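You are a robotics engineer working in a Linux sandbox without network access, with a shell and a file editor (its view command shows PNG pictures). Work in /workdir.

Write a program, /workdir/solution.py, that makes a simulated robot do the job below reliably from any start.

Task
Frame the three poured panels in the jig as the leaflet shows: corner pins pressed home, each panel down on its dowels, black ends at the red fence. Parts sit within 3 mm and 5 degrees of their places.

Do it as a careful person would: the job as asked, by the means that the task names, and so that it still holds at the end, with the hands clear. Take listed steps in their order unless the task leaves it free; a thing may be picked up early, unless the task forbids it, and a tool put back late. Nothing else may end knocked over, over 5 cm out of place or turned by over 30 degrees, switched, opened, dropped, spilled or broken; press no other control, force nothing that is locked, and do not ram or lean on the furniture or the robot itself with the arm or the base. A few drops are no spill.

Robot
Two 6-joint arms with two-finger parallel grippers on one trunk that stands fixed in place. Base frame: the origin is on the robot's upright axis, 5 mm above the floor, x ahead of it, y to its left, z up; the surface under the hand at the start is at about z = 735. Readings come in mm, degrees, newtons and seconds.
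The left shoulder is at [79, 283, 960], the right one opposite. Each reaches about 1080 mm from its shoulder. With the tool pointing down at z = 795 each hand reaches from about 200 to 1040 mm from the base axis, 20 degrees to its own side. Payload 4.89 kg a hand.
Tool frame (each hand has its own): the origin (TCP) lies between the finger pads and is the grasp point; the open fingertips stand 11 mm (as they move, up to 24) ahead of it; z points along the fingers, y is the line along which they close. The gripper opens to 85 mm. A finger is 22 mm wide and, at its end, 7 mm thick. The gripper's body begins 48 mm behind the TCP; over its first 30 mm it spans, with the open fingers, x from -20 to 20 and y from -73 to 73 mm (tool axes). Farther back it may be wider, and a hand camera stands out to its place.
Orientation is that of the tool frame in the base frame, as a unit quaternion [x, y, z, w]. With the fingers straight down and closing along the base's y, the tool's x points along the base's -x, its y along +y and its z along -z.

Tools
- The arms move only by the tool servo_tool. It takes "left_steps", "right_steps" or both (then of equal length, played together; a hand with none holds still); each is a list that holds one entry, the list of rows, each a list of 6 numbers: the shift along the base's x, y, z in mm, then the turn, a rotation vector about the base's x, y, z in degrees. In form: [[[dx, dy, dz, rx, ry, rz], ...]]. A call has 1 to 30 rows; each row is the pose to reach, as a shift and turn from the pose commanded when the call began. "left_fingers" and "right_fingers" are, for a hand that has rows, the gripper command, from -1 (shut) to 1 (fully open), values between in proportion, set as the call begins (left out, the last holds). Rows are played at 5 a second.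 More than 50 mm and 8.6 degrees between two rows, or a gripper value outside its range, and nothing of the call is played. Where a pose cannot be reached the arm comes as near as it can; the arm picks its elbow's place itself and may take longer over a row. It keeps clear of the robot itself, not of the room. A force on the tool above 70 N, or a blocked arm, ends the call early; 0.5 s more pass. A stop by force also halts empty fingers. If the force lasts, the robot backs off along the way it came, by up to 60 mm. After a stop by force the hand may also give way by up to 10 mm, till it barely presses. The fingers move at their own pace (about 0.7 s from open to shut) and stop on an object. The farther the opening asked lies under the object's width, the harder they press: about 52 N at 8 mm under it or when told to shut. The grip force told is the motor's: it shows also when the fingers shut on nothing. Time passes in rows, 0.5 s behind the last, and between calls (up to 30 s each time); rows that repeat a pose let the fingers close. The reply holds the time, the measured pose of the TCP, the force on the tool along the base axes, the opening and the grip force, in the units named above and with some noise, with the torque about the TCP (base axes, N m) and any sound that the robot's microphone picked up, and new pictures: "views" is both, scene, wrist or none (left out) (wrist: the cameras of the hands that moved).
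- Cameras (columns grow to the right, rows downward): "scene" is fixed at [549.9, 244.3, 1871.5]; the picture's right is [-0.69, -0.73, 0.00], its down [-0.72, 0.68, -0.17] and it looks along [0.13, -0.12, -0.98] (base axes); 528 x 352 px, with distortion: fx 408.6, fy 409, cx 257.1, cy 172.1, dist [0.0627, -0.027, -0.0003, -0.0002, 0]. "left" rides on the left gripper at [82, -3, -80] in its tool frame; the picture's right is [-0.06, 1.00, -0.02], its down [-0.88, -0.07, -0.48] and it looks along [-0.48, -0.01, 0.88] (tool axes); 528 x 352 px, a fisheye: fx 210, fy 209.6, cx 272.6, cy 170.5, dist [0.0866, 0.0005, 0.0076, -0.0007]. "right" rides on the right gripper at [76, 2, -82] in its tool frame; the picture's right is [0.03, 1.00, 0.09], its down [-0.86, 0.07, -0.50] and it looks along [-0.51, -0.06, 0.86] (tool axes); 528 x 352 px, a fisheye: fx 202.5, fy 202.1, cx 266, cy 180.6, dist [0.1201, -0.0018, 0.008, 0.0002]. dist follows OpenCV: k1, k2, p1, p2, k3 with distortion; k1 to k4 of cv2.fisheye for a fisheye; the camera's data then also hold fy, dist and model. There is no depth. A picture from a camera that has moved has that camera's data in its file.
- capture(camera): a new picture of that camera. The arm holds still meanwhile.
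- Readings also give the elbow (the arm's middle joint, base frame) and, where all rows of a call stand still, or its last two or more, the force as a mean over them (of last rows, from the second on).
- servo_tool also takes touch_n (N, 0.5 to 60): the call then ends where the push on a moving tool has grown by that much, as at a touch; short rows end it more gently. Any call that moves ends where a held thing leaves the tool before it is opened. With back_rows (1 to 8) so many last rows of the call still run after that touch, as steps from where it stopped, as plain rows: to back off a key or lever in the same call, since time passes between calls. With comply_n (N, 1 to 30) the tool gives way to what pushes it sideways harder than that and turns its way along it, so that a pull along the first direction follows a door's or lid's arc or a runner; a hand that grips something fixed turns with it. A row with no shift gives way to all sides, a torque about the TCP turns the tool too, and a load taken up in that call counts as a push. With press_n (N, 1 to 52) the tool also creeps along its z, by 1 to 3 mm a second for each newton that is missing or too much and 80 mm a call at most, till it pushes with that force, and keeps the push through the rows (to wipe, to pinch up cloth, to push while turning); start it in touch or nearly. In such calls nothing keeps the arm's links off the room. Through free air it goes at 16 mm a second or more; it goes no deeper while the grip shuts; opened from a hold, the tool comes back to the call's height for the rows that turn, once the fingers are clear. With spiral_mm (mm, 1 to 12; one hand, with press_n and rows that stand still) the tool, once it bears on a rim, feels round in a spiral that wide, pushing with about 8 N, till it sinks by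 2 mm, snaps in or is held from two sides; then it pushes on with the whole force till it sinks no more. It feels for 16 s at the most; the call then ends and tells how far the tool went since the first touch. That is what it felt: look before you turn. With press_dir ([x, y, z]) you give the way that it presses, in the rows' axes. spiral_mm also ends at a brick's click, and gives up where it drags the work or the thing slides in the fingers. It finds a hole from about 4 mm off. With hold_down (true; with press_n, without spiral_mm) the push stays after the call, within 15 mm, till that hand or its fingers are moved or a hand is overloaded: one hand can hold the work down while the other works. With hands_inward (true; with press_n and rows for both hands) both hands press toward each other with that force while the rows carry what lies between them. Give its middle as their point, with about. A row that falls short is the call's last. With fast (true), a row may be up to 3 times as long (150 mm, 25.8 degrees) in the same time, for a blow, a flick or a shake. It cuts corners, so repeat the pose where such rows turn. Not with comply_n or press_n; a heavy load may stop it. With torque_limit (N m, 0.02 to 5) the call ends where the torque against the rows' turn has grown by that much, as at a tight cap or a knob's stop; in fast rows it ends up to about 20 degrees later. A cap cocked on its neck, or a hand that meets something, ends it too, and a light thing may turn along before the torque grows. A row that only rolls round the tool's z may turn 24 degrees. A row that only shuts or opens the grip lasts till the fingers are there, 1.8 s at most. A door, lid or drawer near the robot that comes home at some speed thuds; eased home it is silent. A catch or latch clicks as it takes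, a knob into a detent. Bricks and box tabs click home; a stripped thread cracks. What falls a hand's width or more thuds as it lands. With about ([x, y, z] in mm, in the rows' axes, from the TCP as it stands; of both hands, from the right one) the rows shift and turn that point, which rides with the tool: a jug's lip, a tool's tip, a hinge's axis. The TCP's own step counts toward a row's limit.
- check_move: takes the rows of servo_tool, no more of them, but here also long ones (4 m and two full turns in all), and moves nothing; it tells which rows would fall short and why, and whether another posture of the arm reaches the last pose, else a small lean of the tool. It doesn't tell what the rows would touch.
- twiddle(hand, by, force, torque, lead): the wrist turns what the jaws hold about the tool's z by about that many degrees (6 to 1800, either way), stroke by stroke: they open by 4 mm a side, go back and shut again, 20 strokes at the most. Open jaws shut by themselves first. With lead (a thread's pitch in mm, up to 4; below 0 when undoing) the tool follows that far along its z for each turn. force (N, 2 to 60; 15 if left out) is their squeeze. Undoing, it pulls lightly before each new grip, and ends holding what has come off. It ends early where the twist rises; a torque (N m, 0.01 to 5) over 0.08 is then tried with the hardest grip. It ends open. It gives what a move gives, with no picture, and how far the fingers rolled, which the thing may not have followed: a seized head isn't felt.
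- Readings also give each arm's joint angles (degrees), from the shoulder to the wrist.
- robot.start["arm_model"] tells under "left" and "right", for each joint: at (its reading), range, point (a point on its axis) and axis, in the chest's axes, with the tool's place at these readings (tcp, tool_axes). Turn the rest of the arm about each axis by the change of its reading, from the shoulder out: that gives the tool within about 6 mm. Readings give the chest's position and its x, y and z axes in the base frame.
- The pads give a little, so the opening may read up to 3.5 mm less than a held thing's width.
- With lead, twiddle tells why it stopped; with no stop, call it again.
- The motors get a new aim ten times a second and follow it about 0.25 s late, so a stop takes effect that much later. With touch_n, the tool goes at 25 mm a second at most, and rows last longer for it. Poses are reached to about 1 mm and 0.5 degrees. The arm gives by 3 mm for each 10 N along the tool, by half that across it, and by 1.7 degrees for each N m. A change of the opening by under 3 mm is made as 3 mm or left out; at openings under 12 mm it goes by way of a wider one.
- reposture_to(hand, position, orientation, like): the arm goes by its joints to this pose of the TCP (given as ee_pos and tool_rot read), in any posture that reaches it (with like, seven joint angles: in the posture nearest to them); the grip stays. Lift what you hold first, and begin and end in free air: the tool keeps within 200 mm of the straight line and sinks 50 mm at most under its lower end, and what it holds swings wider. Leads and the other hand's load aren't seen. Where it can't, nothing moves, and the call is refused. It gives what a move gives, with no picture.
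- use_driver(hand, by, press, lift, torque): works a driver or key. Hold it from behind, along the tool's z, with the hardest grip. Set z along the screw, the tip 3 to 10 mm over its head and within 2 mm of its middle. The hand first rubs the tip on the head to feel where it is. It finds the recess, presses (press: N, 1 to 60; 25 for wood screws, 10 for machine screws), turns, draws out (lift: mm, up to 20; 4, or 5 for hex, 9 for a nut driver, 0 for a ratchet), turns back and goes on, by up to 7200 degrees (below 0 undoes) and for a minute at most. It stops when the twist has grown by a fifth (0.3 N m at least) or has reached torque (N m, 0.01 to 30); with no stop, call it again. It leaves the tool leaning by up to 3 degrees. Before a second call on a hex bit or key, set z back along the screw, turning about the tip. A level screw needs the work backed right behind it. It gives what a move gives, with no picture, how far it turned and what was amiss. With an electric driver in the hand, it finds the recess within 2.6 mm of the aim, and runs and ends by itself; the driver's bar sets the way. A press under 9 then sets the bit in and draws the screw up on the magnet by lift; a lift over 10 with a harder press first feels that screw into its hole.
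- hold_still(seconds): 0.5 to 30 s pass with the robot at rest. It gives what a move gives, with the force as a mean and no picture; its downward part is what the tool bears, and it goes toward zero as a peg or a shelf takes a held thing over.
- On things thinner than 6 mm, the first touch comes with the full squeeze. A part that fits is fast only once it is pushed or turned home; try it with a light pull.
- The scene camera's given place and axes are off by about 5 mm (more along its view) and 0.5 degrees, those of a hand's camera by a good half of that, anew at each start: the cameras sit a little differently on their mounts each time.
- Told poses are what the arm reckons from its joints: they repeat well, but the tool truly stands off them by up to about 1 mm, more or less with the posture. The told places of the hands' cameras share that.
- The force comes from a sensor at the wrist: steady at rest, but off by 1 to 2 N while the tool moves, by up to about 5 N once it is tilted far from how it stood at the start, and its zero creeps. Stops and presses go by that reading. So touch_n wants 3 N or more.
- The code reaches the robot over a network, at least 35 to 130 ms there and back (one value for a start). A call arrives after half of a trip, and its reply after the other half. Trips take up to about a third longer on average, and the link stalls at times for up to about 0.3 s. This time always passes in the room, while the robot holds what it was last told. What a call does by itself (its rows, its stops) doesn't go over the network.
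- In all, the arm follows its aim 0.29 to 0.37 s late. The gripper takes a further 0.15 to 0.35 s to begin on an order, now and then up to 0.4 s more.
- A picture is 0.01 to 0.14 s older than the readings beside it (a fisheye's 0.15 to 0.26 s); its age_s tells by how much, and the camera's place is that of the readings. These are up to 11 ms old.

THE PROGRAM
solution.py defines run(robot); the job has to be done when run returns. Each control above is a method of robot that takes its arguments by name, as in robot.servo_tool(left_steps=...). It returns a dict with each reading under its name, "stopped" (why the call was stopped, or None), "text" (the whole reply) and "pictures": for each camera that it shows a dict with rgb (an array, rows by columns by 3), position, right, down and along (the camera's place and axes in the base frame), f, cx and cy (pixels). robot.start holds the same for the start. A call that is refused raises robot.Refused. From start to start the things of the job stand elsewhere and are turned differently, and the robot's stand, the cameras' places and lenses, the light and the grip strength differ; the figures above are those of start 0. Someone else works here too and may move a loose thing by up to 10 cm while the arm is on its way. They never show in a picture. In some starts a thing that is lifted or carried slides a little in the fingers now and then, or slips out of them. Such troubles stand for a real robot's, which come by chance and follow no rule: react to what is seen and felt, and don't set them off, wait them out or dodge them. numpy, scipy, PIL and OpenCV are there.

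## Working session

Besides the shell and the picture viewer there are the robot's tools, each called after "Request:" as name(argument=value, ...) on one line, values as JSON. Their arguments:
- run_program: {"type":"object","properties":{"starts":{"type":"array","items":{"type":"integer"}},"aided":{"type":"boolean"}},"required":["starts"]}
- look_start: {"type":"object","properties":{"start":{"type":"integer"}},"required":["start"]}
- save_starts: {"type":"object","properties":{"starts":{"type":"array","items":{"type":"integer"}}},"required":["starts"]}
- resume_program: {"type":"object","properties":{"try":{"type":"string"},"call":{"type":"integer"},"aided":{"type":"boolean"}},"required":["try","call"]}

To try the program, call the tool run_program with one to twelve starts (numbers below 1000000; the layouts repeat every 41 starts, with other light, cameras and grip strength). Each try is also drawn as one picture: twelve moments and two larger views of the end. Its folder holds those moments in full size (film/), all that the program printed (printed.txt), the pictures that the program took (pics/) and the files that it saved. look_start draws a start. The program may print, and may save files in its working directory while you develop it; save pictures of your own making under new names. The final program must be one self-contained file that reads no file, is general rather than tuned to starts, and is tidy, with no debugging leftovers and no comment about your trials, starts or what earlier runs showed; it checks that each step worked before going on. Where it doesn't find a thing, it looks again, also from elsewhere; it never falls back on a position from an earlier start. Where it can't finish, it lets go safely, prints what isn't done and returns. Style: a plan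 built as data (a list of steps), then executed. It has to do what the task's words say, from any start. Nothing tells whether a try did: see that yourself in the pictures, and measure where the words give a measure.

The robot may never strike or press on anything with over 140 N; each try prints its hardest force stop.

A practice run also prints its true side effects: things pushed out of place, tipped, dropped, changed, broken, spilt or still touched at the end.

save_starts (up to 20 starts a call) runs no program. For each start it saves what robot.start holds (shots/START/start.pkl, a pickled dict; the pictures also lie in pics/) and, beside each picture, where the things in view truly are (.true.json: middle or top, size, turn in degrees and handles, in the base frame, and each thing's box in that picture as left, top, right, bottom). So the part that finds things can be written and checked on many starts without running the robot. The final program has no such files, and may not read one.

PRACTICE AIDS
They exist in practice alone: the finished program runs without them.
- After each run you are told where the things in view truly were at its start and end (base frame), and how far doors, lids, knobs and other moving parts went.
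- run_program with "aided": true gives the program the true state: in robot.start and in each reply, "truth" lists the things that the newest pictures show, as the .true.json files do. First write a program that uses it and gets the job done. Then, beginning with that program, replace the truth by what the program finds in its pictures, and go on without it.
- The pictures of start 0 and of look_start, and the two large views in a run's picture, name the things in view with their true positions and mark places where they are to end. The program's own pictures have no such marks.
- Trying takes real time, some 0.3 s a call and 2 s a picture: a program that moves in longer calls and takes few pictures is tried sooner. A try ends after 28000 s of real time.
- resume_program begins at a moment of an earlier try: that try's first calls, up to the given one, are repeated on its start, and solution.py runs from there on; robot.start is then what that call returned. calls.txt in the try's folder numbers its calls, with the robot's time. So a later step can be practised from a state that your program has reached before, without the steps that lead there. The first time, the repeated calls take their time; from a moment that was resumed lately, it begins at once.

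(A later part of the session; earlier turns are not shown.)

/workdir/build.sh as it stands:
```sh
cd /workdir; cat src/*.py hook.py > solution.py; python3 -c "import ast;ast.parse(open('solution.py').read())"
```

```bash
cd /workdir && sh build.sh && wc -l src/*.py hook.py solution.py && cat hook.py && cat src/g_job.py
```

```text
    76 src/a_geom.py
    96 src/b_view.py
   232 src/c_fit.py
   307 src/d_find.py
   148 src/e_arm.py
   412 src/f_bench.py
   449 src/g_job.py
    34 hook.py
  1754 solution.py
  3508 total


import pickle, time, zlib
np.set_printoptions(precision=2, suppress=True, linewidth=200)
LOG = []
RAW = []
def trace(*a):
    RAW.append((len(LOG), *[x if not isinstance(x, Exception) else str(x) for x in a]))
    if a[0].startswith("_"): return
    def f(x):
        if isinstance(x, np.ndarray) and x.shape == (4, 4):
            return np.r_[x[:3, 3], Rotation.from_matrix(x[:3, :3]).as_euler('ZYX', degrees=True)]
        return round(float(x), 3) if isinstance(x, (float, np.floating)) else x
    import warnings
    with warnings.catch_warnings():
        warnings.simplefilter('ignore'); TRACE.append(' '.join(map(str, [f'[{len(LOG)}]', *map(f, a)])))
TRACE = []
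class Logged:
    def __init__(s, robot): s.r = robot; s.start = robot.start; s.Refused = robot.Refused
    def __getattr__(s, name):
        def call(**kw):
            o = getattr(s.r, name)(**kw); LOG.append((name, kw, dict(o))); return o
        return call
_run = run
def run(robot):
    t = time.time(); c = time.process_time()
    try: _run(Logged(robot))
    finally:
        trace('real', time.time() - t, 'cpu', time.process_time() - c)
        open('trace.txt', 'w').write('\n'.join(TRACE) + '\n')
        for _, _, o in LOG:
            o['pictures'] = {k: {a: b for a, b in p.items() if a != 'rgb'} for k, p in (o.get('pictures') or {}).items()}
        pickle.dump(RAW, open('raw.pkl', 'wb'))
        pickle.dump((dict(robot.start), LOG), open('log.pkl', 'wb'))


# ---------------------------------------------------------------- taking parts and seating them

@dataclass(frozen=True)
class Seat:
    """A part's place in the jig, at the kit's nominal size."""
    kind: str
    place: tuple
    yaws: tuple                 # the ways round that the part may go in
    slot: int = None            # a panel's place in the leaflet's order

    def poses(self, scale):
        upright = turn([0, 90, 0]) if self.kind == "pin" else np.eye(3)
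        return [pose(np.multiply(self.place, scale), turn(UP * yaw) @ upright) for yaw in self.yaws]


@dataclass
class Grip:
    pose: np.ndarray            # the tool's pose in the part's frame
    width: float
    cost: float
    final: bool = True          # whether the part can be seated from it, or has to be set down and taken anew
    gap: float = 9.0            # how much wider the fingers are as they come down
    grounded: bool = False      # whether the fingertips feel for the ground first


def finger_pose(corner, yaw, pitch, width):
    """The tool's pose that puts the lowest edge of the fingertips at this corner."""
    axes = tool_axes(yaw, pitch)
    return pose(corner - axes @ (-11 * np.sign(pitch), 0, tip_length(width)), axes)


# Where bars and panels are held: best distance from the middle, place across, fingertips' height, width.
HOLDS = {"long bar": (35, -15.1, 9, 22), "short bar": (15, 0, 7.5, 22), "panel": (0, 0, 6, 50)}


def block_grips(part, scale):
    best, across, height, width = np.multiply(HOLDS[part.kind], scale)
    if part.toppled:
        best, height, width = 0, part.shape.high[2] - 9, 2 * part.shape.high[1]
    for yaw, ahead, pitch, roll in itertools.product((0, 180), best + 17.5 * scale * np.arange(-7, 5),
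                                                     range(-30, 50, 10), (0, 15, -15, 28, -28)):
        if abs(ahead) < part.shape.boxes[0, 1, 0] - 10:
            middle = ahead * level(yaw) + (0, across, height)
            T = finger_pose(-10 * np.sign(pitch) * level(yaw), yaw, pitch, width)
            final = abs(ahead) < 56 * scale and pitch < 35 and not (roll or part.toppled)
            cost = abs(ahead - best) / 2 + abs(pitch - 9) + 3 * abs(roll) + 100 * (not final)
            yield Grip(pose(middle, turn([roll, 0, 0])) @ T, width, cost, final, 9 + abs(roll) / 3)


def pin_grips(part, on_plate):
    """A standing pin is taken from above. A lying one is taken aslant by the top of its head, so that
    it can be turned upright; for that it is first laid on the jig's plate, where there is room.
    One that stands on its head is taken aslant by its shank, to be laid there too."""
    shape, width = part.shape, 2 * part.shape.radius
    levelled = inverse(part.pose) @ flat_pose(part.place, heading(part.pose[:3, 1]) - 90)
    if part.pose[2, 0] < -0.7:
        for yaw, ahead, pitch in itertools.product(range(0, 360, 15), (0, 5, -5), (0, -12, 12)):
            corner = (1.2 - shape.half_head) * UP + (ahead - 10 * np.sign(pitch)) * level(yaw)
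            yield Grip(levelled @ finger_pose(corner, yaw, pitch, width), width, abs(pitch) + abs(ahead))
        return
    if part.pose[2, 0] > 0.7:
        for yaw, pitch in itertools.product(range(0, 360, 15), (45, -45)):
            T = finger_pose(0.6 * shape.half_head * UP - np.sign(pitch) * 9 * level(yaw), yaw, pitch, 2 * shape.shank)
            yield Grip(levelled @ T, 2 * shape.shank, 100, False, 15)
        return
    ground = (1.3 - shape.radius) * UP
    for pitch in (56, 50, 44) if on_plate else ():
        T = finger_pose(ground - (0.7 * shape.half_head, 0, 0), 0, pitch, width)
        yield Grip(levelled @ T, width, 56 - pitch, gap=11, grounded=True)
    for yaw, ahead, pitch in itertools.product(range(0, 360, 15), (0, 4, -4, 8, -8), (0, -15, 15)):
        across = shape.solids @ level(yaw + 90)
        middle = (across.min() + across.max()) / 2 * level(yaw + 90)
        T = finger_pose(ground + middle + (ahead + level(yaw)[0] - 10 * np.sign(pitch)) * level(yaw), yaw, pitch, width)
        askew = (0, 4, 25, 20, 14, 12, 10)[int(abs(wrap(2 * yaw))) // 30]       # square or endwise holds best
        yield Grip(levelled @ T, np.ptp(across), 100 + askew + abs(ahead) + abs(pitch), False, 8, True)


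# Heights of a held part over its seat: below the first it is in, above the second it may ride on a rim,
# and below the third it may merely be a tight fit.
HEIGHTS = {"long bar": (2.3, 0.85, 0), "short bar": (2.5, 2.5, 0), "panel": (3.5, 3.5, 7), "pin": (7.5, 14.2, 14.2)}


class Job(Bench):
    """The handling of the parts."""

    def __init__(self, robot):
        super().__init__(robot)
        self.grip = None            # how the held part is held
        self.source = None          # the tool's pose where it was taken
        self.vacated = []           # places from which parts were taken

    def can_reach(self, T):
        return self.is_free(T) and self.is_free(self.raised(T))

    def can_put(self, T, part, grip):
        proud = 7 if part.kind == "pin" and grip.final else 1.5
        return self.can_reach(T) and self.clearance(shifted(T, proud * UP), grip.width + 4, part) > 0.3

    def goals(self, part, grip, seat):
        """Poses in the jig's frame to bring the part to, the best first: its seat, or else the middle of the plate."""
        def by_ease(goals, grip):
            return sorted(goals, key=lambda goal: self.strain(self.jig.pose @ goal @ grip.pose))

        if grip.final:
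            return by_ease(seat.poses(self.scale), grip)
        if part.toppled:
            return by_ease([inverse(self.jig.pose) @ T for T in self.tipping_poses(part)], grip)
        if part.kind != "pin":
            return by_ease([flat_pose(0 * UP, yaw) for yaw in (0, 180) if part.kind != "panel"], grip)
        aslant = next(pin_grips(Part("pin", part.shape, pose()), True))
        fingers_down = pose(axes=turn([-np.degrees(np.arctan2(grip.pose[1, 2], -grip.pose[2, 2])), 0, 0]))
        goals = [flat_pose(part.shape.radius * UP + 8 * level(yaw), yaw) for yaw in range(0, 360, 15)]
        return [goal @ fingers_down for goal in by_ease(goals, aslant)
                if self.can_put(shifted(self.jig.pose @ goal @ aslant.pose, -5 * UP), part, aslant)]

    def tipping_poses(self, part):
        """Poses over free ground in which a toppled bar leans so far that it falls onto its next face."""
        length, width, height = part.shape.high
        leaning = pose((width + 4 + 12 * (2 * width > height)) * UP, turn([heading((height, 2 * width)) + 13, 0, 0]))
        room = np.array([(x, y, 14) for x in np.linspace(-length, length, 15) for y in (-25, -10, 5)])
        spots = [flat_pose(place, yaw) for place in (part.place, *self.vacated) for yaw in range(0, 360, 15)]
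        return [T @ leaning for T in spots if self.distance(apply(T, room), part).min() > 10]

    def strain(self, T):
        """How near the joints come to their limits at this pose."""
        angles = self.arm.posture(T)[0]
        return (((angles - JOINT_RANGES.mean(1)) / np.ptp(JOINT_RANGES, axis=1)) ** 4).sum()

    def choose(self, part, seat):
        """The best grip that is possible both where the part lies and where it goes, and that goal."""
        grips = pin_grips(part, self.is_on_plate(part.place)) if part.kind == "pin" else block_grips(part, self.scale)

        def cost(grip):
            T = part.pose @ grip.pose
            room = self.clearance(shifted(T, 2 * UP), grip.width + grip.gap, part) if self.can_reach(T) else -np.inf
            if room < -6:
                return np.inf
            fingers = [apply(other.pose, [(0, side * other.width / 2, 20) for side in (-1, 1)])
                       for other in (grip, *part.failed_grips)]
            apart = [min(abs(fingers[0] - other).sum(), abs(fingers[0] - other[::-1]).sum()) for other in fingers[1:]]
            return (grip.cost + sum(max(0.0, 14 - distance / 2) for distance in apart)
                    + 20 * self.strain(T) + 15 * max(0.0, 2.5 - room))

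        for price, grip in sorted(((cost(grip), grip) for grip in grips), key=lambda item: item[0]):
            for goal in self.goals(part, grip, seat) if price < np.inf else ():
                if self.can_put(self.jig.pose @ goal @ grip.pose, part, grip):
                    return grip, goal
        return None, None

    def suits_other_arm(self, part, seat, grip):
        """Whether the idle arm can go on with a part where the working one, with this grip, gets no further."""
        if grip and (grip.final or part.toppled or not self.is_on_plate(part.place)):
            return False
        other = copy.copy(self)
        other.arm = self.idle
        other_grip, _ = other.choose(part, seat)
        return other_grip is not None and (other_grip.final or grip is None)

    def pick(self, part, grip):
        arm, T = self.arm, part.pose @ grip.pose
        trace("pick", part.kind, grip.pose, grip.cost, grip.final)
        part.failed_grips.append(grip)
        self.travel(shifted(T, 22 * UP if part.kind == "pin" else 16 * UP), grip.width + grip.gap)
        if arm.feel(shifted(T, -4 * UP * grip.grounded), 2.5):
            trace("touched", arm.tool[2, 3] - T[2, 3])
            if arm.tool[2, 3] > T[2, 3] + (4 if grip.grounded else 3):
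                raise Setback(f"the fingers met something beside the {part.kind}")
            arm.shift(1.0 * UP)
        arm.fingers(0)
        self.held, self.grip, self.source = part, grip, arm.aim
        self.in_hand = inverse(grip.pose @ pose(apply(inverse(T), arm.tool[:3, 3]) * (1, 0, 1)))
        trace("gripped", arm.opening, grip.width)
        self.check_grip()
        part.failed_grips.pop()
        self.vacated.append(part.place)

    def check_grip(self):
        width = self.grip.width
        least, most = (width - 3.5, width + 2) if self.grip.final else (3, width + 8)
        if not least < self.arm.opening < most:
            raise Setback(f"the {self.held.kind} is not square between the fingers")

    def carry(self, T):
        """Bring the held part to this pose."""
        self.travel(T @ inverse(self.in_hand))
        self.check_grip()

    def let_go(self):
        arm, part = self.arm, self.held
        part.pose = arm.tool @ self.in_hand
        arm.fingers(max(arm.opening, self.grip.width) + 8)
        self.held = None
        if part.toppled:            # draw the lower finger out from under it
            arm.shift(-24 * arm.tool[:3, 2], 4)
            part.pose = flat_pose(apply(part.pose, (0, -8, 12)) - 4 * UP, heading(part.pose[:3, 0]))
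        arm.shift(24 * UP, 12)

    def set_down(self, T):
        self.carry(shifted(T, 14 * UP))
        self.arm.feel(shifted(self.arm.aim, (-36 if self.held.toppled else -22) * UP))
        if self.held.toppled:
            self.arm.shift(2 * UP)
        self.let_go()

    def measure_in_hand(self, view, search):
        """Find how the held part sits. It may have slid down, but only a panel is wide enough to show how far."""
        part, T = self.held, self.arm.tool @ self.in_hand
        slides = (0, 4, 8) if part.kind == "panel" else (0,)
        spread, scan, least = [search, 0.4, 0.25, 0.5 * len(slides), 0.1, 0.3], (search, 0, 0), 0.35
        if part.kind == "pin":
            spread, scan, least = [0.5, 0.5, 2, 1, 0.1, 3], 0, 0.5
        fits = [fit_pose(part.shape, shifted(T, -slid * UP), [view], spread, scan) for slid in slides]
        found, fit = fits[np.argmax([fit.support - 0.04 * i for i, (_, fit) in enumerate(fits)])]
        trace("in hand", inverse(T) @ found, [round(float(f.support), 2) for _, f in fits], fit.ends)
        if fit.support > least:
            self.in_hand = inverse(self.arm.tool) @ found

    def take_aim(self, goal, search):
        """Measure the jig and the held part in one picture; gives the tool's pose that seats the part."""
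        arm, part = self.arm, self.held
        for _ in range(3):
            self.carry(shifted(self.jig.pose @ goal, (22 if part.kind == "pin" else 15) * self.scale * UP))
            view, part.pose = arm.view(), arm.tool @ self.in_hand
            if self.follow_jig([view]):
                break
        trace("_aim", part.kind, part.pose, self.jig.pose, goal)
        self.measure_in_hand(view, search)
        home = self.jig.pose @ goal
        if part.kind == "pin":
            hole = spot_hole(view, home[:3, 3] - part.shape.half_head * UP, apply(part.pose, part.shape.solids))
            error = (hole - home[:3, 3]) * (1, 1, 0)
            home = shifted(home, error * np.interp(np.linalg.norm(error), (1.5, 2.5), (0.4, 1)))
        return home @ inverse(self.in_hand)

    def lower(self, target, seat):
        """Lower the held part into its seat, feeling round if it rides on something; tells whether it is in."""
        arm, (deep_enough, may_ride, may_bind) = self.arm, np.multiply(HEIGHTS[seat.kind], self.scale)

        def height():
            return arm.tool[2, 3] - target[2, 3]

        # A short bar comes down outside the long bars' shoulders and is slid in against them.
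        outward = self.jig.pose[:3, 0] * np.sign(seat.place[0]) * (seat.kind == "short bar")
        arm.move(shifted(target, 2.3 * outward + (height() - 2) * UP))
        arm.feel(shifted(target, 2.3 * outward - 3 * UP), 1.5)
        trace("lowered", height(), inverse(target) @ arm.tool)
        if height() > may_ride and outward.any():
            arm.shift(0.5 * UP - 3.2 * outward, 1.0)
            arm.feel(shifted(arm.aim, -(height() + 3) * UP), 1.5)
            trace("slid", height())
        arm.press(10, 4)
        if height() > may_ride:
            arm.ease()
            arm.press(10, 4, spiral_mm=3)
            trace("spiralled", height())
        for force in (20, 30, 42):
            if deep_enough < height() < may_bind:
                arm.press(force)
        trace("pressed", height())
        is_in = height() < deep_enough
        arm.ease()
        return is_in

    def insert(self, goal, seat):
        for search in (3, 12):
            if self.lower(self.take_aim(goal, search), seat):
                self.let_go()
                return
            self.arm.shift(8 * UP, 4)
        raise Setback(f"the {seat.kind} does not go into its seat")

    def press_pin(self, place):
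        """Press on a pin's head with shut fingers until it snaps; gives how far the head then stands proud."""
        arm, top = self.arm, place + self.shapes["pin"].half_head * UP
        poses = [finger_pose(top, yaw, pitch, 0) for pitch in (0, 12, 24, 34) for yaw in range(0, 360, 15)]
        home = min(poses, key=lambda T: self.strain(T) + angle_between(T[:3, 2], -UP) + 99 * (not self.can_reach(T)))
        self.travel(shifted(home, 18 * UP), 0)
        if not arm.feel(shifted(home, -3 * UP)) or arm.tool[2, 3] - home[2, 3] > 13 * self.scale:
            raise Setback("the pin is not in its hole")
        trace("pin proud", arm.tool[2, 3] - home[2, 3])
        for force in (54, 60):
            arm.feel(shifted(home, -40 * UP), 1.8, force)
            if arm.snaps:
                break
        proud = arm.tool[2, 3] - home[2, 3]
        trace("pin pressed", proud)
        arm.ease(15)
        return proud

    def seat_pose(self, part, seat):
        """The seat's pose, the way round that is nearest to the part's."""
        return min((self.jig.pose @ T for T in seat.poses(self.scale)),
                   key=lambda T: angle_between(T[:3, 0], part.pose[:3, 0]))

    def is_in(self, part, seat):
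        """Whether a part, as last measured, lies in the seat; a pin need not be home yet."""
        home = self.seat_pose(part, seat)
        if part.kind == "pin":
            off = part.place - home[:3, 3]
            return part.pose[2, 0] < -0.7 and np.hypot(*off[:2]) < 4 and off[2] < 10
        ends = np.array([(0.85 * x, 0, 0) for x in (part.shape.low[0], part.shape.high[0])])
        errors = apply(inverse(home) @ part.pose, ends) - ends
        return abs(errors).max() < 2.6 and angle_between(part.pose[:3, 2], UP) < 4 and part.shades[0] <= part.shades[1]

    def inspect(self, part, seat, views):
        """Whether pictures from two sides show a bar or panel down in its seat."""
        home = self.seat_pose(part, seat)
        trace("_inspect", part.kind, home, self.jig.pose, [(p.kind, p.pose) for p in self.seated()])
        pitch, roll = np.degrees(3.5 / part.shape.high[:2])
        guesses = [(0, 0, 0), (7, 0, 0), (3.5, 0, pitch), (3.5, 0, -pitch), (3, roll, 0), (3, -roll, 0)]
        blockers = [other for other in (self.jig, *self.seated()) if other is not part]
        fits = [fit_pose(part.shape, nudged(home, [0, 0, 0, *guess]), views, [3, 3, 1.5, 3, 1.5, 1.5], 3, blockers)
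                for guess in guesses]
        part.pose, fit = fits[np.argmax([fit.support - 0.03 * (i > 0) for i, (_, fit) in enumerate(fits)])]
        trace("inspected", inverse(home) @ part.pose, [round(float(f.support), 2) for _, f in fits])
        if part.kind == "panel":
            part.shades = np.minimum(part.shades, end_shades(part.shape, part.pose, views))
        return fit.support > 0.55 and self.is_in(part, seat)

    def bring(self, seat):
        """Bring the right part into a seat; gives it, and whether it was seen to lie there already."""
        colour = "" if seat.slot is None else self.colours[seat.slot]
        for _ in range(6):
            part = self.fetchable(seat.kind, colour)
            if self.is_in(part, seat):
                return part, True
            grip, goal = self.choose(part, seat)
            if self.suits_other_arm(part, seat, grip):
                self.change_arms()
            elif grip is None:
                raise Setback(f"there is no room to take the {part.kind}")
            elif grip.final:
                self.pick(part, grip)
                self.insert(goal, seat)
                return part, False
            else:
                self.pick(part, grip)
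                self.set_down(self.jig.pose @ goal)
        raise Setback(f"no grip was found that seats the {seat.kind}")

    def fill(self, seat):
        """Fetch the part for a seat, put it in, and check that it is home."""
        if self.arm.side != "left":
            self.change_arms()
        self.arm.snaps = self.idle.snaps = 0
        part, seen = self.bring(seat)
        if seat.kind == "pin":
            part.pose = self.seat_pose(part, seat)
            proud = self.press_pin(part.place)
            is_home = proud < 2.5 if self.arm.snaps else seen and proud < 1
        elif not (is_home := seen):
            views = self.close_views(part)
            self.follow_jig(views)
            is_home = self.inspect(part, seat, views)
        if not is_home:
            raise Setback(f"the {seat.kind} is not down in its seat")
        part.seat = seat

    def check_panels(self):
        """Look at the finished frame, and seat anew any panel that is no longer down."""
        panels = [part for part in self.seated() if part.kind == "panel"]
        views = [self.look(self.jig.place, 200, heading(self.jig.pose[:3, 0]), pitch, 85) for pitch in (-26, 24)]
        self.follow_jig(views)
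        for part in panels:
            if not self.inspect(part, part.seat, views):
                part.seat = None
        for step in PLAN:
            if step.action is Job.fill and all(part.seat != step.arguments[0] for part in self.parts):
                self.fill(*step.arguments)

    def recover(self):
        """After a setback, put back what is still held and lift the hand clear."""
        arm = self.arm
        if self.held:
            arm.fingers(0)
            if arm.opening < 3:
                self.parts.remove(self.held)
                self.lost_at = arm.tool[:3, 3]
            elif np.linalg.norm(arm.tool[:3, 3] - self.source[:3, 3]) > 5:
                self.travel(shifted(self.source, 14 * UP))
                arm.feel(shifted(self.source, -4 * UP))
            self.let_go()
        arm.move(self.raised(arm.aim), 20)

    def withdraw(self):
        self.look(self.jig.place, 330, 180, 0, 85)


# ---------------------------------------------------------------- the plan

@dataclass(frozen=True)
class Step:
    name: str
    action: object
    arguments: tuple = ()
    tries: int = 3


def seating(name, *seat, **options):
    return Step(f"seat the {name}", Job.fill, (Seat(*seat, **options),), tries=8)


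PLAN = [
    Step("park the idle arm", Job.park_idle_arm),
    Step("find the jig", Job.find_jig),
    Step("read the leaflet", Job.find_leaflet),
    Step("measure the jig", Job.calibrate),
    Step("take stock of the parts", Job.take_stock),
    seating("long bar at the fence", "long bar", (0, -76.2, 0), (0,)),
    seating("far long bar", "long bar", (0, 76.2, 0), (180,)),
    seating("left short bar", "short bar", (-124, 0, 0), (90, 270)),
    seating("right short bar", "short bar", (124, 0, 0), (90, 270)),
    *(seating(f"{row} {side} pin", "pin", (x, y, 22), range(0, 360, 15))
      for side, x in (("left", -124), ("right", 124)) for row, y in (("near", -91), ("far", 91))),
    *(seating(f"{side} panel", "panel", (x, 0, 7), (90,), slot=slot)
      for slot, (side, x) in enumerate((("left", -70), ("middle", 0), ("right", 70)))),
    Step("check the panels", Job.check_panels, tries=3),
    Step("withdraw the hand", Job.withdraw),
]


def attempt(job, step):
    """Do a step, recovering from setbacks; tells whether it worked."""
    for _ in range(step.tries):
        trace("STEP", step.name)
        try:
            step.action(job, *step.arguments)
            return True
        except (Setback, job.robot.Refused) as setback:
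            print(f"Setback ({step.name}): {setback}")
            trace("SETBACK", setback)
        for _ in range(2):
            try:
                job.recover()
                break
            except (Setback, job.robot.Refused) as setback:
                print(f"Setback while recovering: {setback}")
    return False


def run(robot):
    job = Job(robot)
    for done, step in enumerate(PLAN):
        if not attempt(job, step):
            print("Not done:", "; ".join(left.name for left in PLAN[done:]))
            return
    print("Done: the frame is pinned and the three panels are seated.")
```

```bash
cd /workdir && sh build.sh && cat src/a_geom.py src/b_view.py src/e_arm.py
```

```text
import copy
import itertools
from dataclasses import dataclass, field
from functools import cached_property

import cv2
import numpy as np
from scipy import ndimage
from scipy.spatial.transform import Rotation

UP = np.array([0.0, 0.0, 1.0])


# ---------------------------------------------------------------- poses (4 x 4, mm and degrees)

def unit(v):
    v = np.asarray(v, float)
    return v / np.maximum(np.linalg.norm(v, axis=-1, keepdims=True), 1e-9)


def wrap(angle):
    return (angle + 180.0) % 360.0 - 180.0


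def heading(v):
    return np.degrees(np.arctan2(v[1], v[0]))


def level(angle):
    """The level unit vector with this heading."""
    return np.array([np.cos(np.radians(angle)), np.sin(np.radians(angle)), 0.0])


def angle_between(a, b):
    return np.degrees(np.arccos(np.clip(unit(a) @ unit(b), -1, 1)))


def turn(vector):
    return Rotation.from_rotvec(np.asarray(vector, float), degrees=True).as_matrix()


def turn_of(matrix):
    return Rotation.from_matrix(matrix[:3, :3]).as_rotvec(degrees=True)


def pose(place=(0, 0, 0), axes=np.eye(3)):
    result = np.eye(4)
    result[:3, :3], result[:3, 3] = axes, place
    return result


def flat_pose(place, yaw):
    return pose(place, turn(UP * yaw))


def inverse(T):
    return pose(-T[:3, :3].T @ T[:3, 3], T[:3, :3].T)


def apply(T, points):
    return np.asarray(points, float) @ T[:3, :3].T + T[:3, 3]


def shifted(T, by):
    return pose(T[:3, 3] + by, T[:3, :3])


def swing(a, b):
    """The shortest turn that takes direction a to direction b, as a rotation vector."""
    return unit(np.cross(a, b)) * angle_between(a, b)


def tool_axes(yaw, pitch=0.0):
    """Fingers down, the camera's side toward yaw; a pitch points the fingers toward that side."""
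    x = level(yaw)
    return np.column_stack([x, np.cross(-UP, x), -UP]) @ turn([0, pitch, 0])


# ---------------------------------------------------------------- pictures

def tip_length(opening):
    """How far the fingertips stand ahead of the TCP."""
    return float(np.interp(opening, [0, 12, 20, 40, 60, 72, 85], [23.7, 24.3, 24.1, 22.4, 18.7, 15.5, 10.8]))


def hand_outline(opening):
    """Boxes in the tool frame that cover what the gripper hides from its camera."""
    tip, half = tip_length(opening), opening / 2
    boxes = [((-38, -40, -130), (38, 40, -72)), ((-21, -75, -80), (21, 75, -46))]
    for side in (-1, 1):
        boxes += [((-13, side * (half - 2.5), tip - 45), (13, side * (half + 11), tip + 2.5)),
                  ((-16, side * (half - 2.5), tip - 65), (16, side * (half + 34), tip - 36)),
                  ((-21, side * (half / 2 - 6), -60), (21, side * (half + 36), tip - 42))]
    return np.sort(np.array(boxes, float), axis=1)


def ray_hits(start, end, boxes):
    """Which of the lines from start to end pass through one of the boxes."""
    way = (end - start)[..., None, :]
    way = np.where(abs(way) < 1e-9, 1e-9, way)
    low, high = ((boxes[:, i] - start[..., None, :]) / way for i in (0, 1))
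    enter, leave = np.minimum(low, high).max(-1), np.maximum(low, high).min(-1)
    return ((leave > np.maximum(enter, 0)) & (enter < 1)).any(-1)


def sample(image, pixels):
    """Interpolated values at an array of (column, row)."""
    pixels = np.asarray(pixels, np.float32)
    if not pixels.size:
        return np.zeros(pixels.shape[:-1] + image.shape[2:], np.float32)
    values = cv2.remap(image, pixels.reshape(len(pixels), -1, 2), None, cv2.INTER_LINEAR)
    return values.reshape(pixels.shape[:-1] + image.shape[2:])


class View:
    """One picture, with its lens, the camera's pose and the gripper that stands in front of it."""

    def __init__(self, picture, tool=None, opening=85.0, mount_error=np.eye(4)):
        self.rgb = cv2.GaussianBlur(np.asarray(picture["rgb"], np.float32), (0, 0), 0.6)
        self.light = 255 * (self.rgb / 255) ** 1.8
        self.focal = np.array([picture["f"], picture.get("fy", picture["f"])])
        self.centre = np.array([picture["cx"], picture["cy"]])
        self.dist = np.asarray(picture.get("dist", np.zeros(5)), float)
        self.fisheye = picture.get("model") == "fisheye"
        axes = np.column_stack([picture["right"], picture["down"], picture["along"]])
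        self.told = pose(picture["position"], Rotation.from_matrix(axes).as_matrix())
        self.pose = self.told @ mount_error
        self.tool, self.opening = tool, opening

    @property
    def eye(self):
        return self.pose[:3, 3]

    def radius(self, angle):
        """Distance from the picture's centre, in focal lengths, of a ray at this angle (radians)."""
        k = self.dist
        if self.fisheye:
            t = np.minimum(angle, 1.7)
            return t * np.polyval([k[3], k[2], k[1], k[0], 1], t * t)
        t = np.tan(np.minimum(angle, 0.95))
        return t * np.polyval([k[4], k[1], k[0], 1], t * t)

    def project(self, points, camera=None):
        """Columns and rows of points of the room."""
        p = apply(inverse(self.pose if camera is None else camera), points)
        r = np.maximum(np.hypot(p[..., 0], p[..., 1]), 1e-9)
        return p[..., :2] * (self.radius(np.arctan2(r, p[..., 2])) / r)[..., None] * self.focal + self.centre

    def rays(self, pixels):
        """Directions in the room of the rays through these pixels."""
        xy = (np.asarray(pixels, float) - self.centre) / self.focal
        angles = np.linspace(0, 1.7 if self.fisheye else 0.95, 400)
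        angle = np.interp(np.linalg.norm(xy, axis=-1, keepdims=True), self.radius(angles), angles)
        return np.concatenate([unit(xy) * np.sin(angle), np.cos(angle)], -1) @ self.pose[:3, :3].T

    @cached_property
    def clear(self):
        """1 where the picture shows the room, 0 at its rim and on the gripper."""
        rows, columns = self.rgb.shape[:2]
        pixels = np.stack(np.meshgrid(np.arange(0.5, columns, 2), np.arange(0.5, rows, 2)), -1)
        free = np.ones(pixels.shape[:2], bool)
        if self.fisheye:
            free &= np.linalg.norm(pixels - self.centre, axis=-1) < 0.46 * columns
        if self.tool is not None:
            into_tool = inverse(self.tool)
            far = apply(into_tool, self.eye + 400 * self.rays(pixels))
            free &= ~ray_hits(far, apply(into_tool, self.eye), hand_outline(self.opening))
        free[:2] = free[-2:] = free[:, :2] = free[:, -2:] = False
        return cv2.resize(free.astype(np.float32), (columns, rows))

    def shows(self, points):
        return sample(self.clear, self.project(points)) > 0.9


# ---------------------------------------------------------------- the arms

class Setback(Exception):
    """Something did not go as meant."""


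UPPER_ARM, FOREARM, SIDE_OFFSET, WRIST, HAND = 425.0, 392.0, 134.0, 100.0, 242.0
GIVE = 0.47             # mm for each newton of a press
JOINT_RANGES = np.array([(-120, 120), (-70, 105), (16, 158), (20, 235), (22, 158), (-169, 169)])


def hand_balls(opening):
    """Balls (x, y, z, radius in the tool frame) that cover the fingers, the gripper, its camera and the wrist."""
    tip, half = tip_length(opening), opening / 2
    balls = [(0, 0, -68, 22), (0, 0, -112, 40), (0, 0, -170, 48), (0, 0, -242, 65), (80, 0, -84, 25)]
    for side in (-1, 1):
        balls += [(x, side * (half + 3.5), tip - z, 3.5) for x in (-8, -3, 3, 8) for z in (3.5, 9, 16, 24, 32)]
        balls += [(x, side * (half + 6 + z / 3), tip - z, 4) for x in (-3, 3) for z in (7, 13, 20, 28)]
        balls += [(0, side * (half + 18), tip - 54, 16), (0, side * 52, -66, 22)]
    return np.array(balls, float)


class Arm:
    """One arm: its readings, what it can reach, and moves to poses given in the base frame."""

    def __init__(self, robot, side):
        self.robot, self.side, self.sign = robot, side, 1 if side == "left" else -1
        self.base = np.add(robot.start["chest position"], robot.start["arm_model"][side]["point"][0])
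        self.mount_error = np.eye(4)
        self.ready = pose((420, self.sign * 420, 1100), tool_axes(-self.sign * 160))
        self.parked = [pose((250, self.sign * 690, 1100), tool_axes(-self.sign * 120)),
                       pose((40, self.sign * 775, 1040), tool_axes(-self.sign * 90))]
        self.snaps = 0
        self.read(robot.start)
        self.aim = self.tool

    def read(self, reply):
        axes = Rotation.from_quat(reply[f"{self.side}_tool_rot"]).as_matrix()
        self.tool, self.opening = pose(reply[f"{self.side}_ee_pos"], axes), reply[f"{self.side}_grip_width"]
        self.push = reply[f"{self.side}_force"][2]
        self.snaps += "snap" in str(reply.get("heard"))

    def view(self, reply=None):
        reply = reply or self.robot.capture(camera=self.side)
        return View(reply["pictures"][self.side], self.tool, self.opening, self.mount_error)

    def posture(self, T):
        """The joint angles for a tool pose, and the place of the forearm's end."""
        x, z = T[:3, 0], T[:3, 2]
        wrist = T[:3, 3] - HAND * z - self.base
        swivel = heading(wrist) + self.sign * np.degrees(np.arcsin(min(SIDE_OFFSET / np.hypot(*wrist[:2]), 1)))
        ahead, aside = level(swivel), level(swivel + 90)
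        link = unit(np.cross(z, aside))
        end = wrist - WRIST * link
        span = (end @ ahead) ** 2 + end[2] ** 2
        elbow = np.arccos(np.clip((span - UPPER_ARM ** 2 - FOREARM ** 2) / (2 * UPPER_ARM * FOREARM), -1, 1))
        shoulder = (np.arctan2(end @ ahead, end[2])
                    - np.arctan2(FOREARM * np.sin(elbow), UPPER_ARM + FOREARM * np.cos(elbow)))
        angles = np.degrees([shoulder, elbow, shoulder + elbow + np.arctan2(link[2], link @ ahead),
                             np.pi / 2 + self.sign * np.arcsin(z @ aside),
                             self.sign * np.arctan2(x @ np.cross(z, link), -x @ link)])
        return np.array([-self.sign * swivel, *angles]), self.base + end

    def reaches(self, T):
        angles, _ = self.posture(T)
        wrist = T[:3, 3] - HAND * T[:3, 2]
        return ((angles > JOINT_RANGES[:, 0]).all() and (angles < JOINT_RANGES[:, 1]).all()
                and np.hypot(*(wrist - self.base)[:2]) > 265 and wrist[0] > 150 and np.hypot(*wrist[:2]) > 260)

    def line(self, start, goal, step=45.0, bulge=(0, 0, 0), steady=False):
        """Poses from start to goal, rolling the way round that the wrist's range allows.

        On a steady line the tool's lean turns along with the roll, so that a load stays level."""
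        leans = [swing(-UP, T[:3, 2]) for T in (start, goal)]
        yaws = [heading(turn(-lean) @ T[:3, 0]) for lean, T in zip(leans, (start, goal))]
        change = self.posture(goal)[0] - self.posture(start)[0]
        roll = self.sign * (change[5] - change[0])
        roll += wrap(yaws[1] - yaws[0] - roll)
        way, bulge, veer = goal[:3, 3] - start[:3, 3], np.asarray(bulge, float), roll * steady * UP
        tilt = turn(-veer) @ leans[1] - leans[0]
        count = int(np.ceil(max((np.linalg.norm(way) + np.pi * np.linalg.norm(bulge)) / step,
                                (abs(roll) + np.linalg.norm(tilt)) / 8, 1)))
        return [pose(start[:3, 3] + t * way + np.sin(np.pi * t) * bulge,
                     turn(turn(t * veer) @ (leans[0] + t * tilt)) @ tool_axes(yaws[0] + t * roll))
                for t in np.arange(1, count + 1) / count]

    def steps(self, poses):
        rows = [np.r_[T[:3, 3] - self.aim[:3, 3], turn_of(T @ inverse(self.aim))].tolist() for T in poses]
        return {f"{self.side}_steps": [rows]}

    def meets_robot(self, poses):
        """Whether the other arm or the trunk is in the way of these poses."""
        some = [poses[i] for i in np.linspace(0, len(poses) - 1, 15).round().astype(int)]
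        return "would meet" in self.robot.check_move(**self.steps(some))["text"]

    def play(self, poses, opening=None, **options):
        """Play the poses as rows; returns why the arm stopped early, if it did."""
        if opening is not None:
            options[f"{self.side}_fingers"] = float(np.clip(opening / 42.5 - 1, -1, 1))
        for first in range(0, len(poses), 30):
            batch = poses[first:first + 30]
            reply = self.robot.servo_tool(**self.steps(batch), **options)
            self.read(reply)
            self.aim = batch[-1]
            if reply["stopped"] or np.linalg.norm(self.tool[:3, 3] - self.aim[:3, 3]) > 9:
                self.aim = self.tool
                return reply["stopped"] or "the arm fell short"
        return None

    def follow(self, poses, opening=None):
        """Move through free air, and let the pose reached correct the idea of what was commanded."""
        stopped = self.play(poses, opening)
        if stopped:
            raise Setback(stopped)
        error = inverse(self.aim) @ self.tool
        share = 0.35 if np.linalg.norm(error[:3, 3]) < 1.3 else 1.0
        self.aim = self.aim @ pose(share * error[:3, 3], turn(share * turn_of(error)))

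    def move(self, goal, step=45.0, opening=None):
        self.follow(self.line(self.aim, goal, step), opening)

    def shift(self, by, step=20.0):
        self.move(shifted(self.aim, by), step)

    def fingers(self, opening):
        self.play([self.aim], opening)

    def feel(self, goal, step=2.0, force=3.5):
        """Move straight toward the goal until something is touched; tells whether it was."""
        start, way = self.aim, unit(goal[:3, 3] - self.aim[:3, 3])
        stopped = self.play(self.line(start, goal, step), touch_n=force)
        if stopped and "as was asked" not in stopped:
            raise Setback(stopped)
        if stopped:
            self.aim = shifted(start, way * (way @ (self.tool[:3, 3] - start[:3, 3])))
        return bool(stopped)

    def press(self, force, rows=6, **options):
        """Press straight down. The arm gives, so what is commanded then lies deeper than the tool."""
        stopped = self.play([self.aim] * rows, press_n=force, press_dir=[0, 0, -1], **options)
        self.aim = shifted(self.tool, -UP * GIVE * max(self.push, 0))
        trace("press", force, options, self.tool[:3, 3], self.push, f"snaps {self.snaps}", (stopped or "")[30:90])

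    def ease(self, by=0.0):
        """Take the push off, and rise by so much."""
        self.move(shifted(self.tool, UP * by), 10)
```

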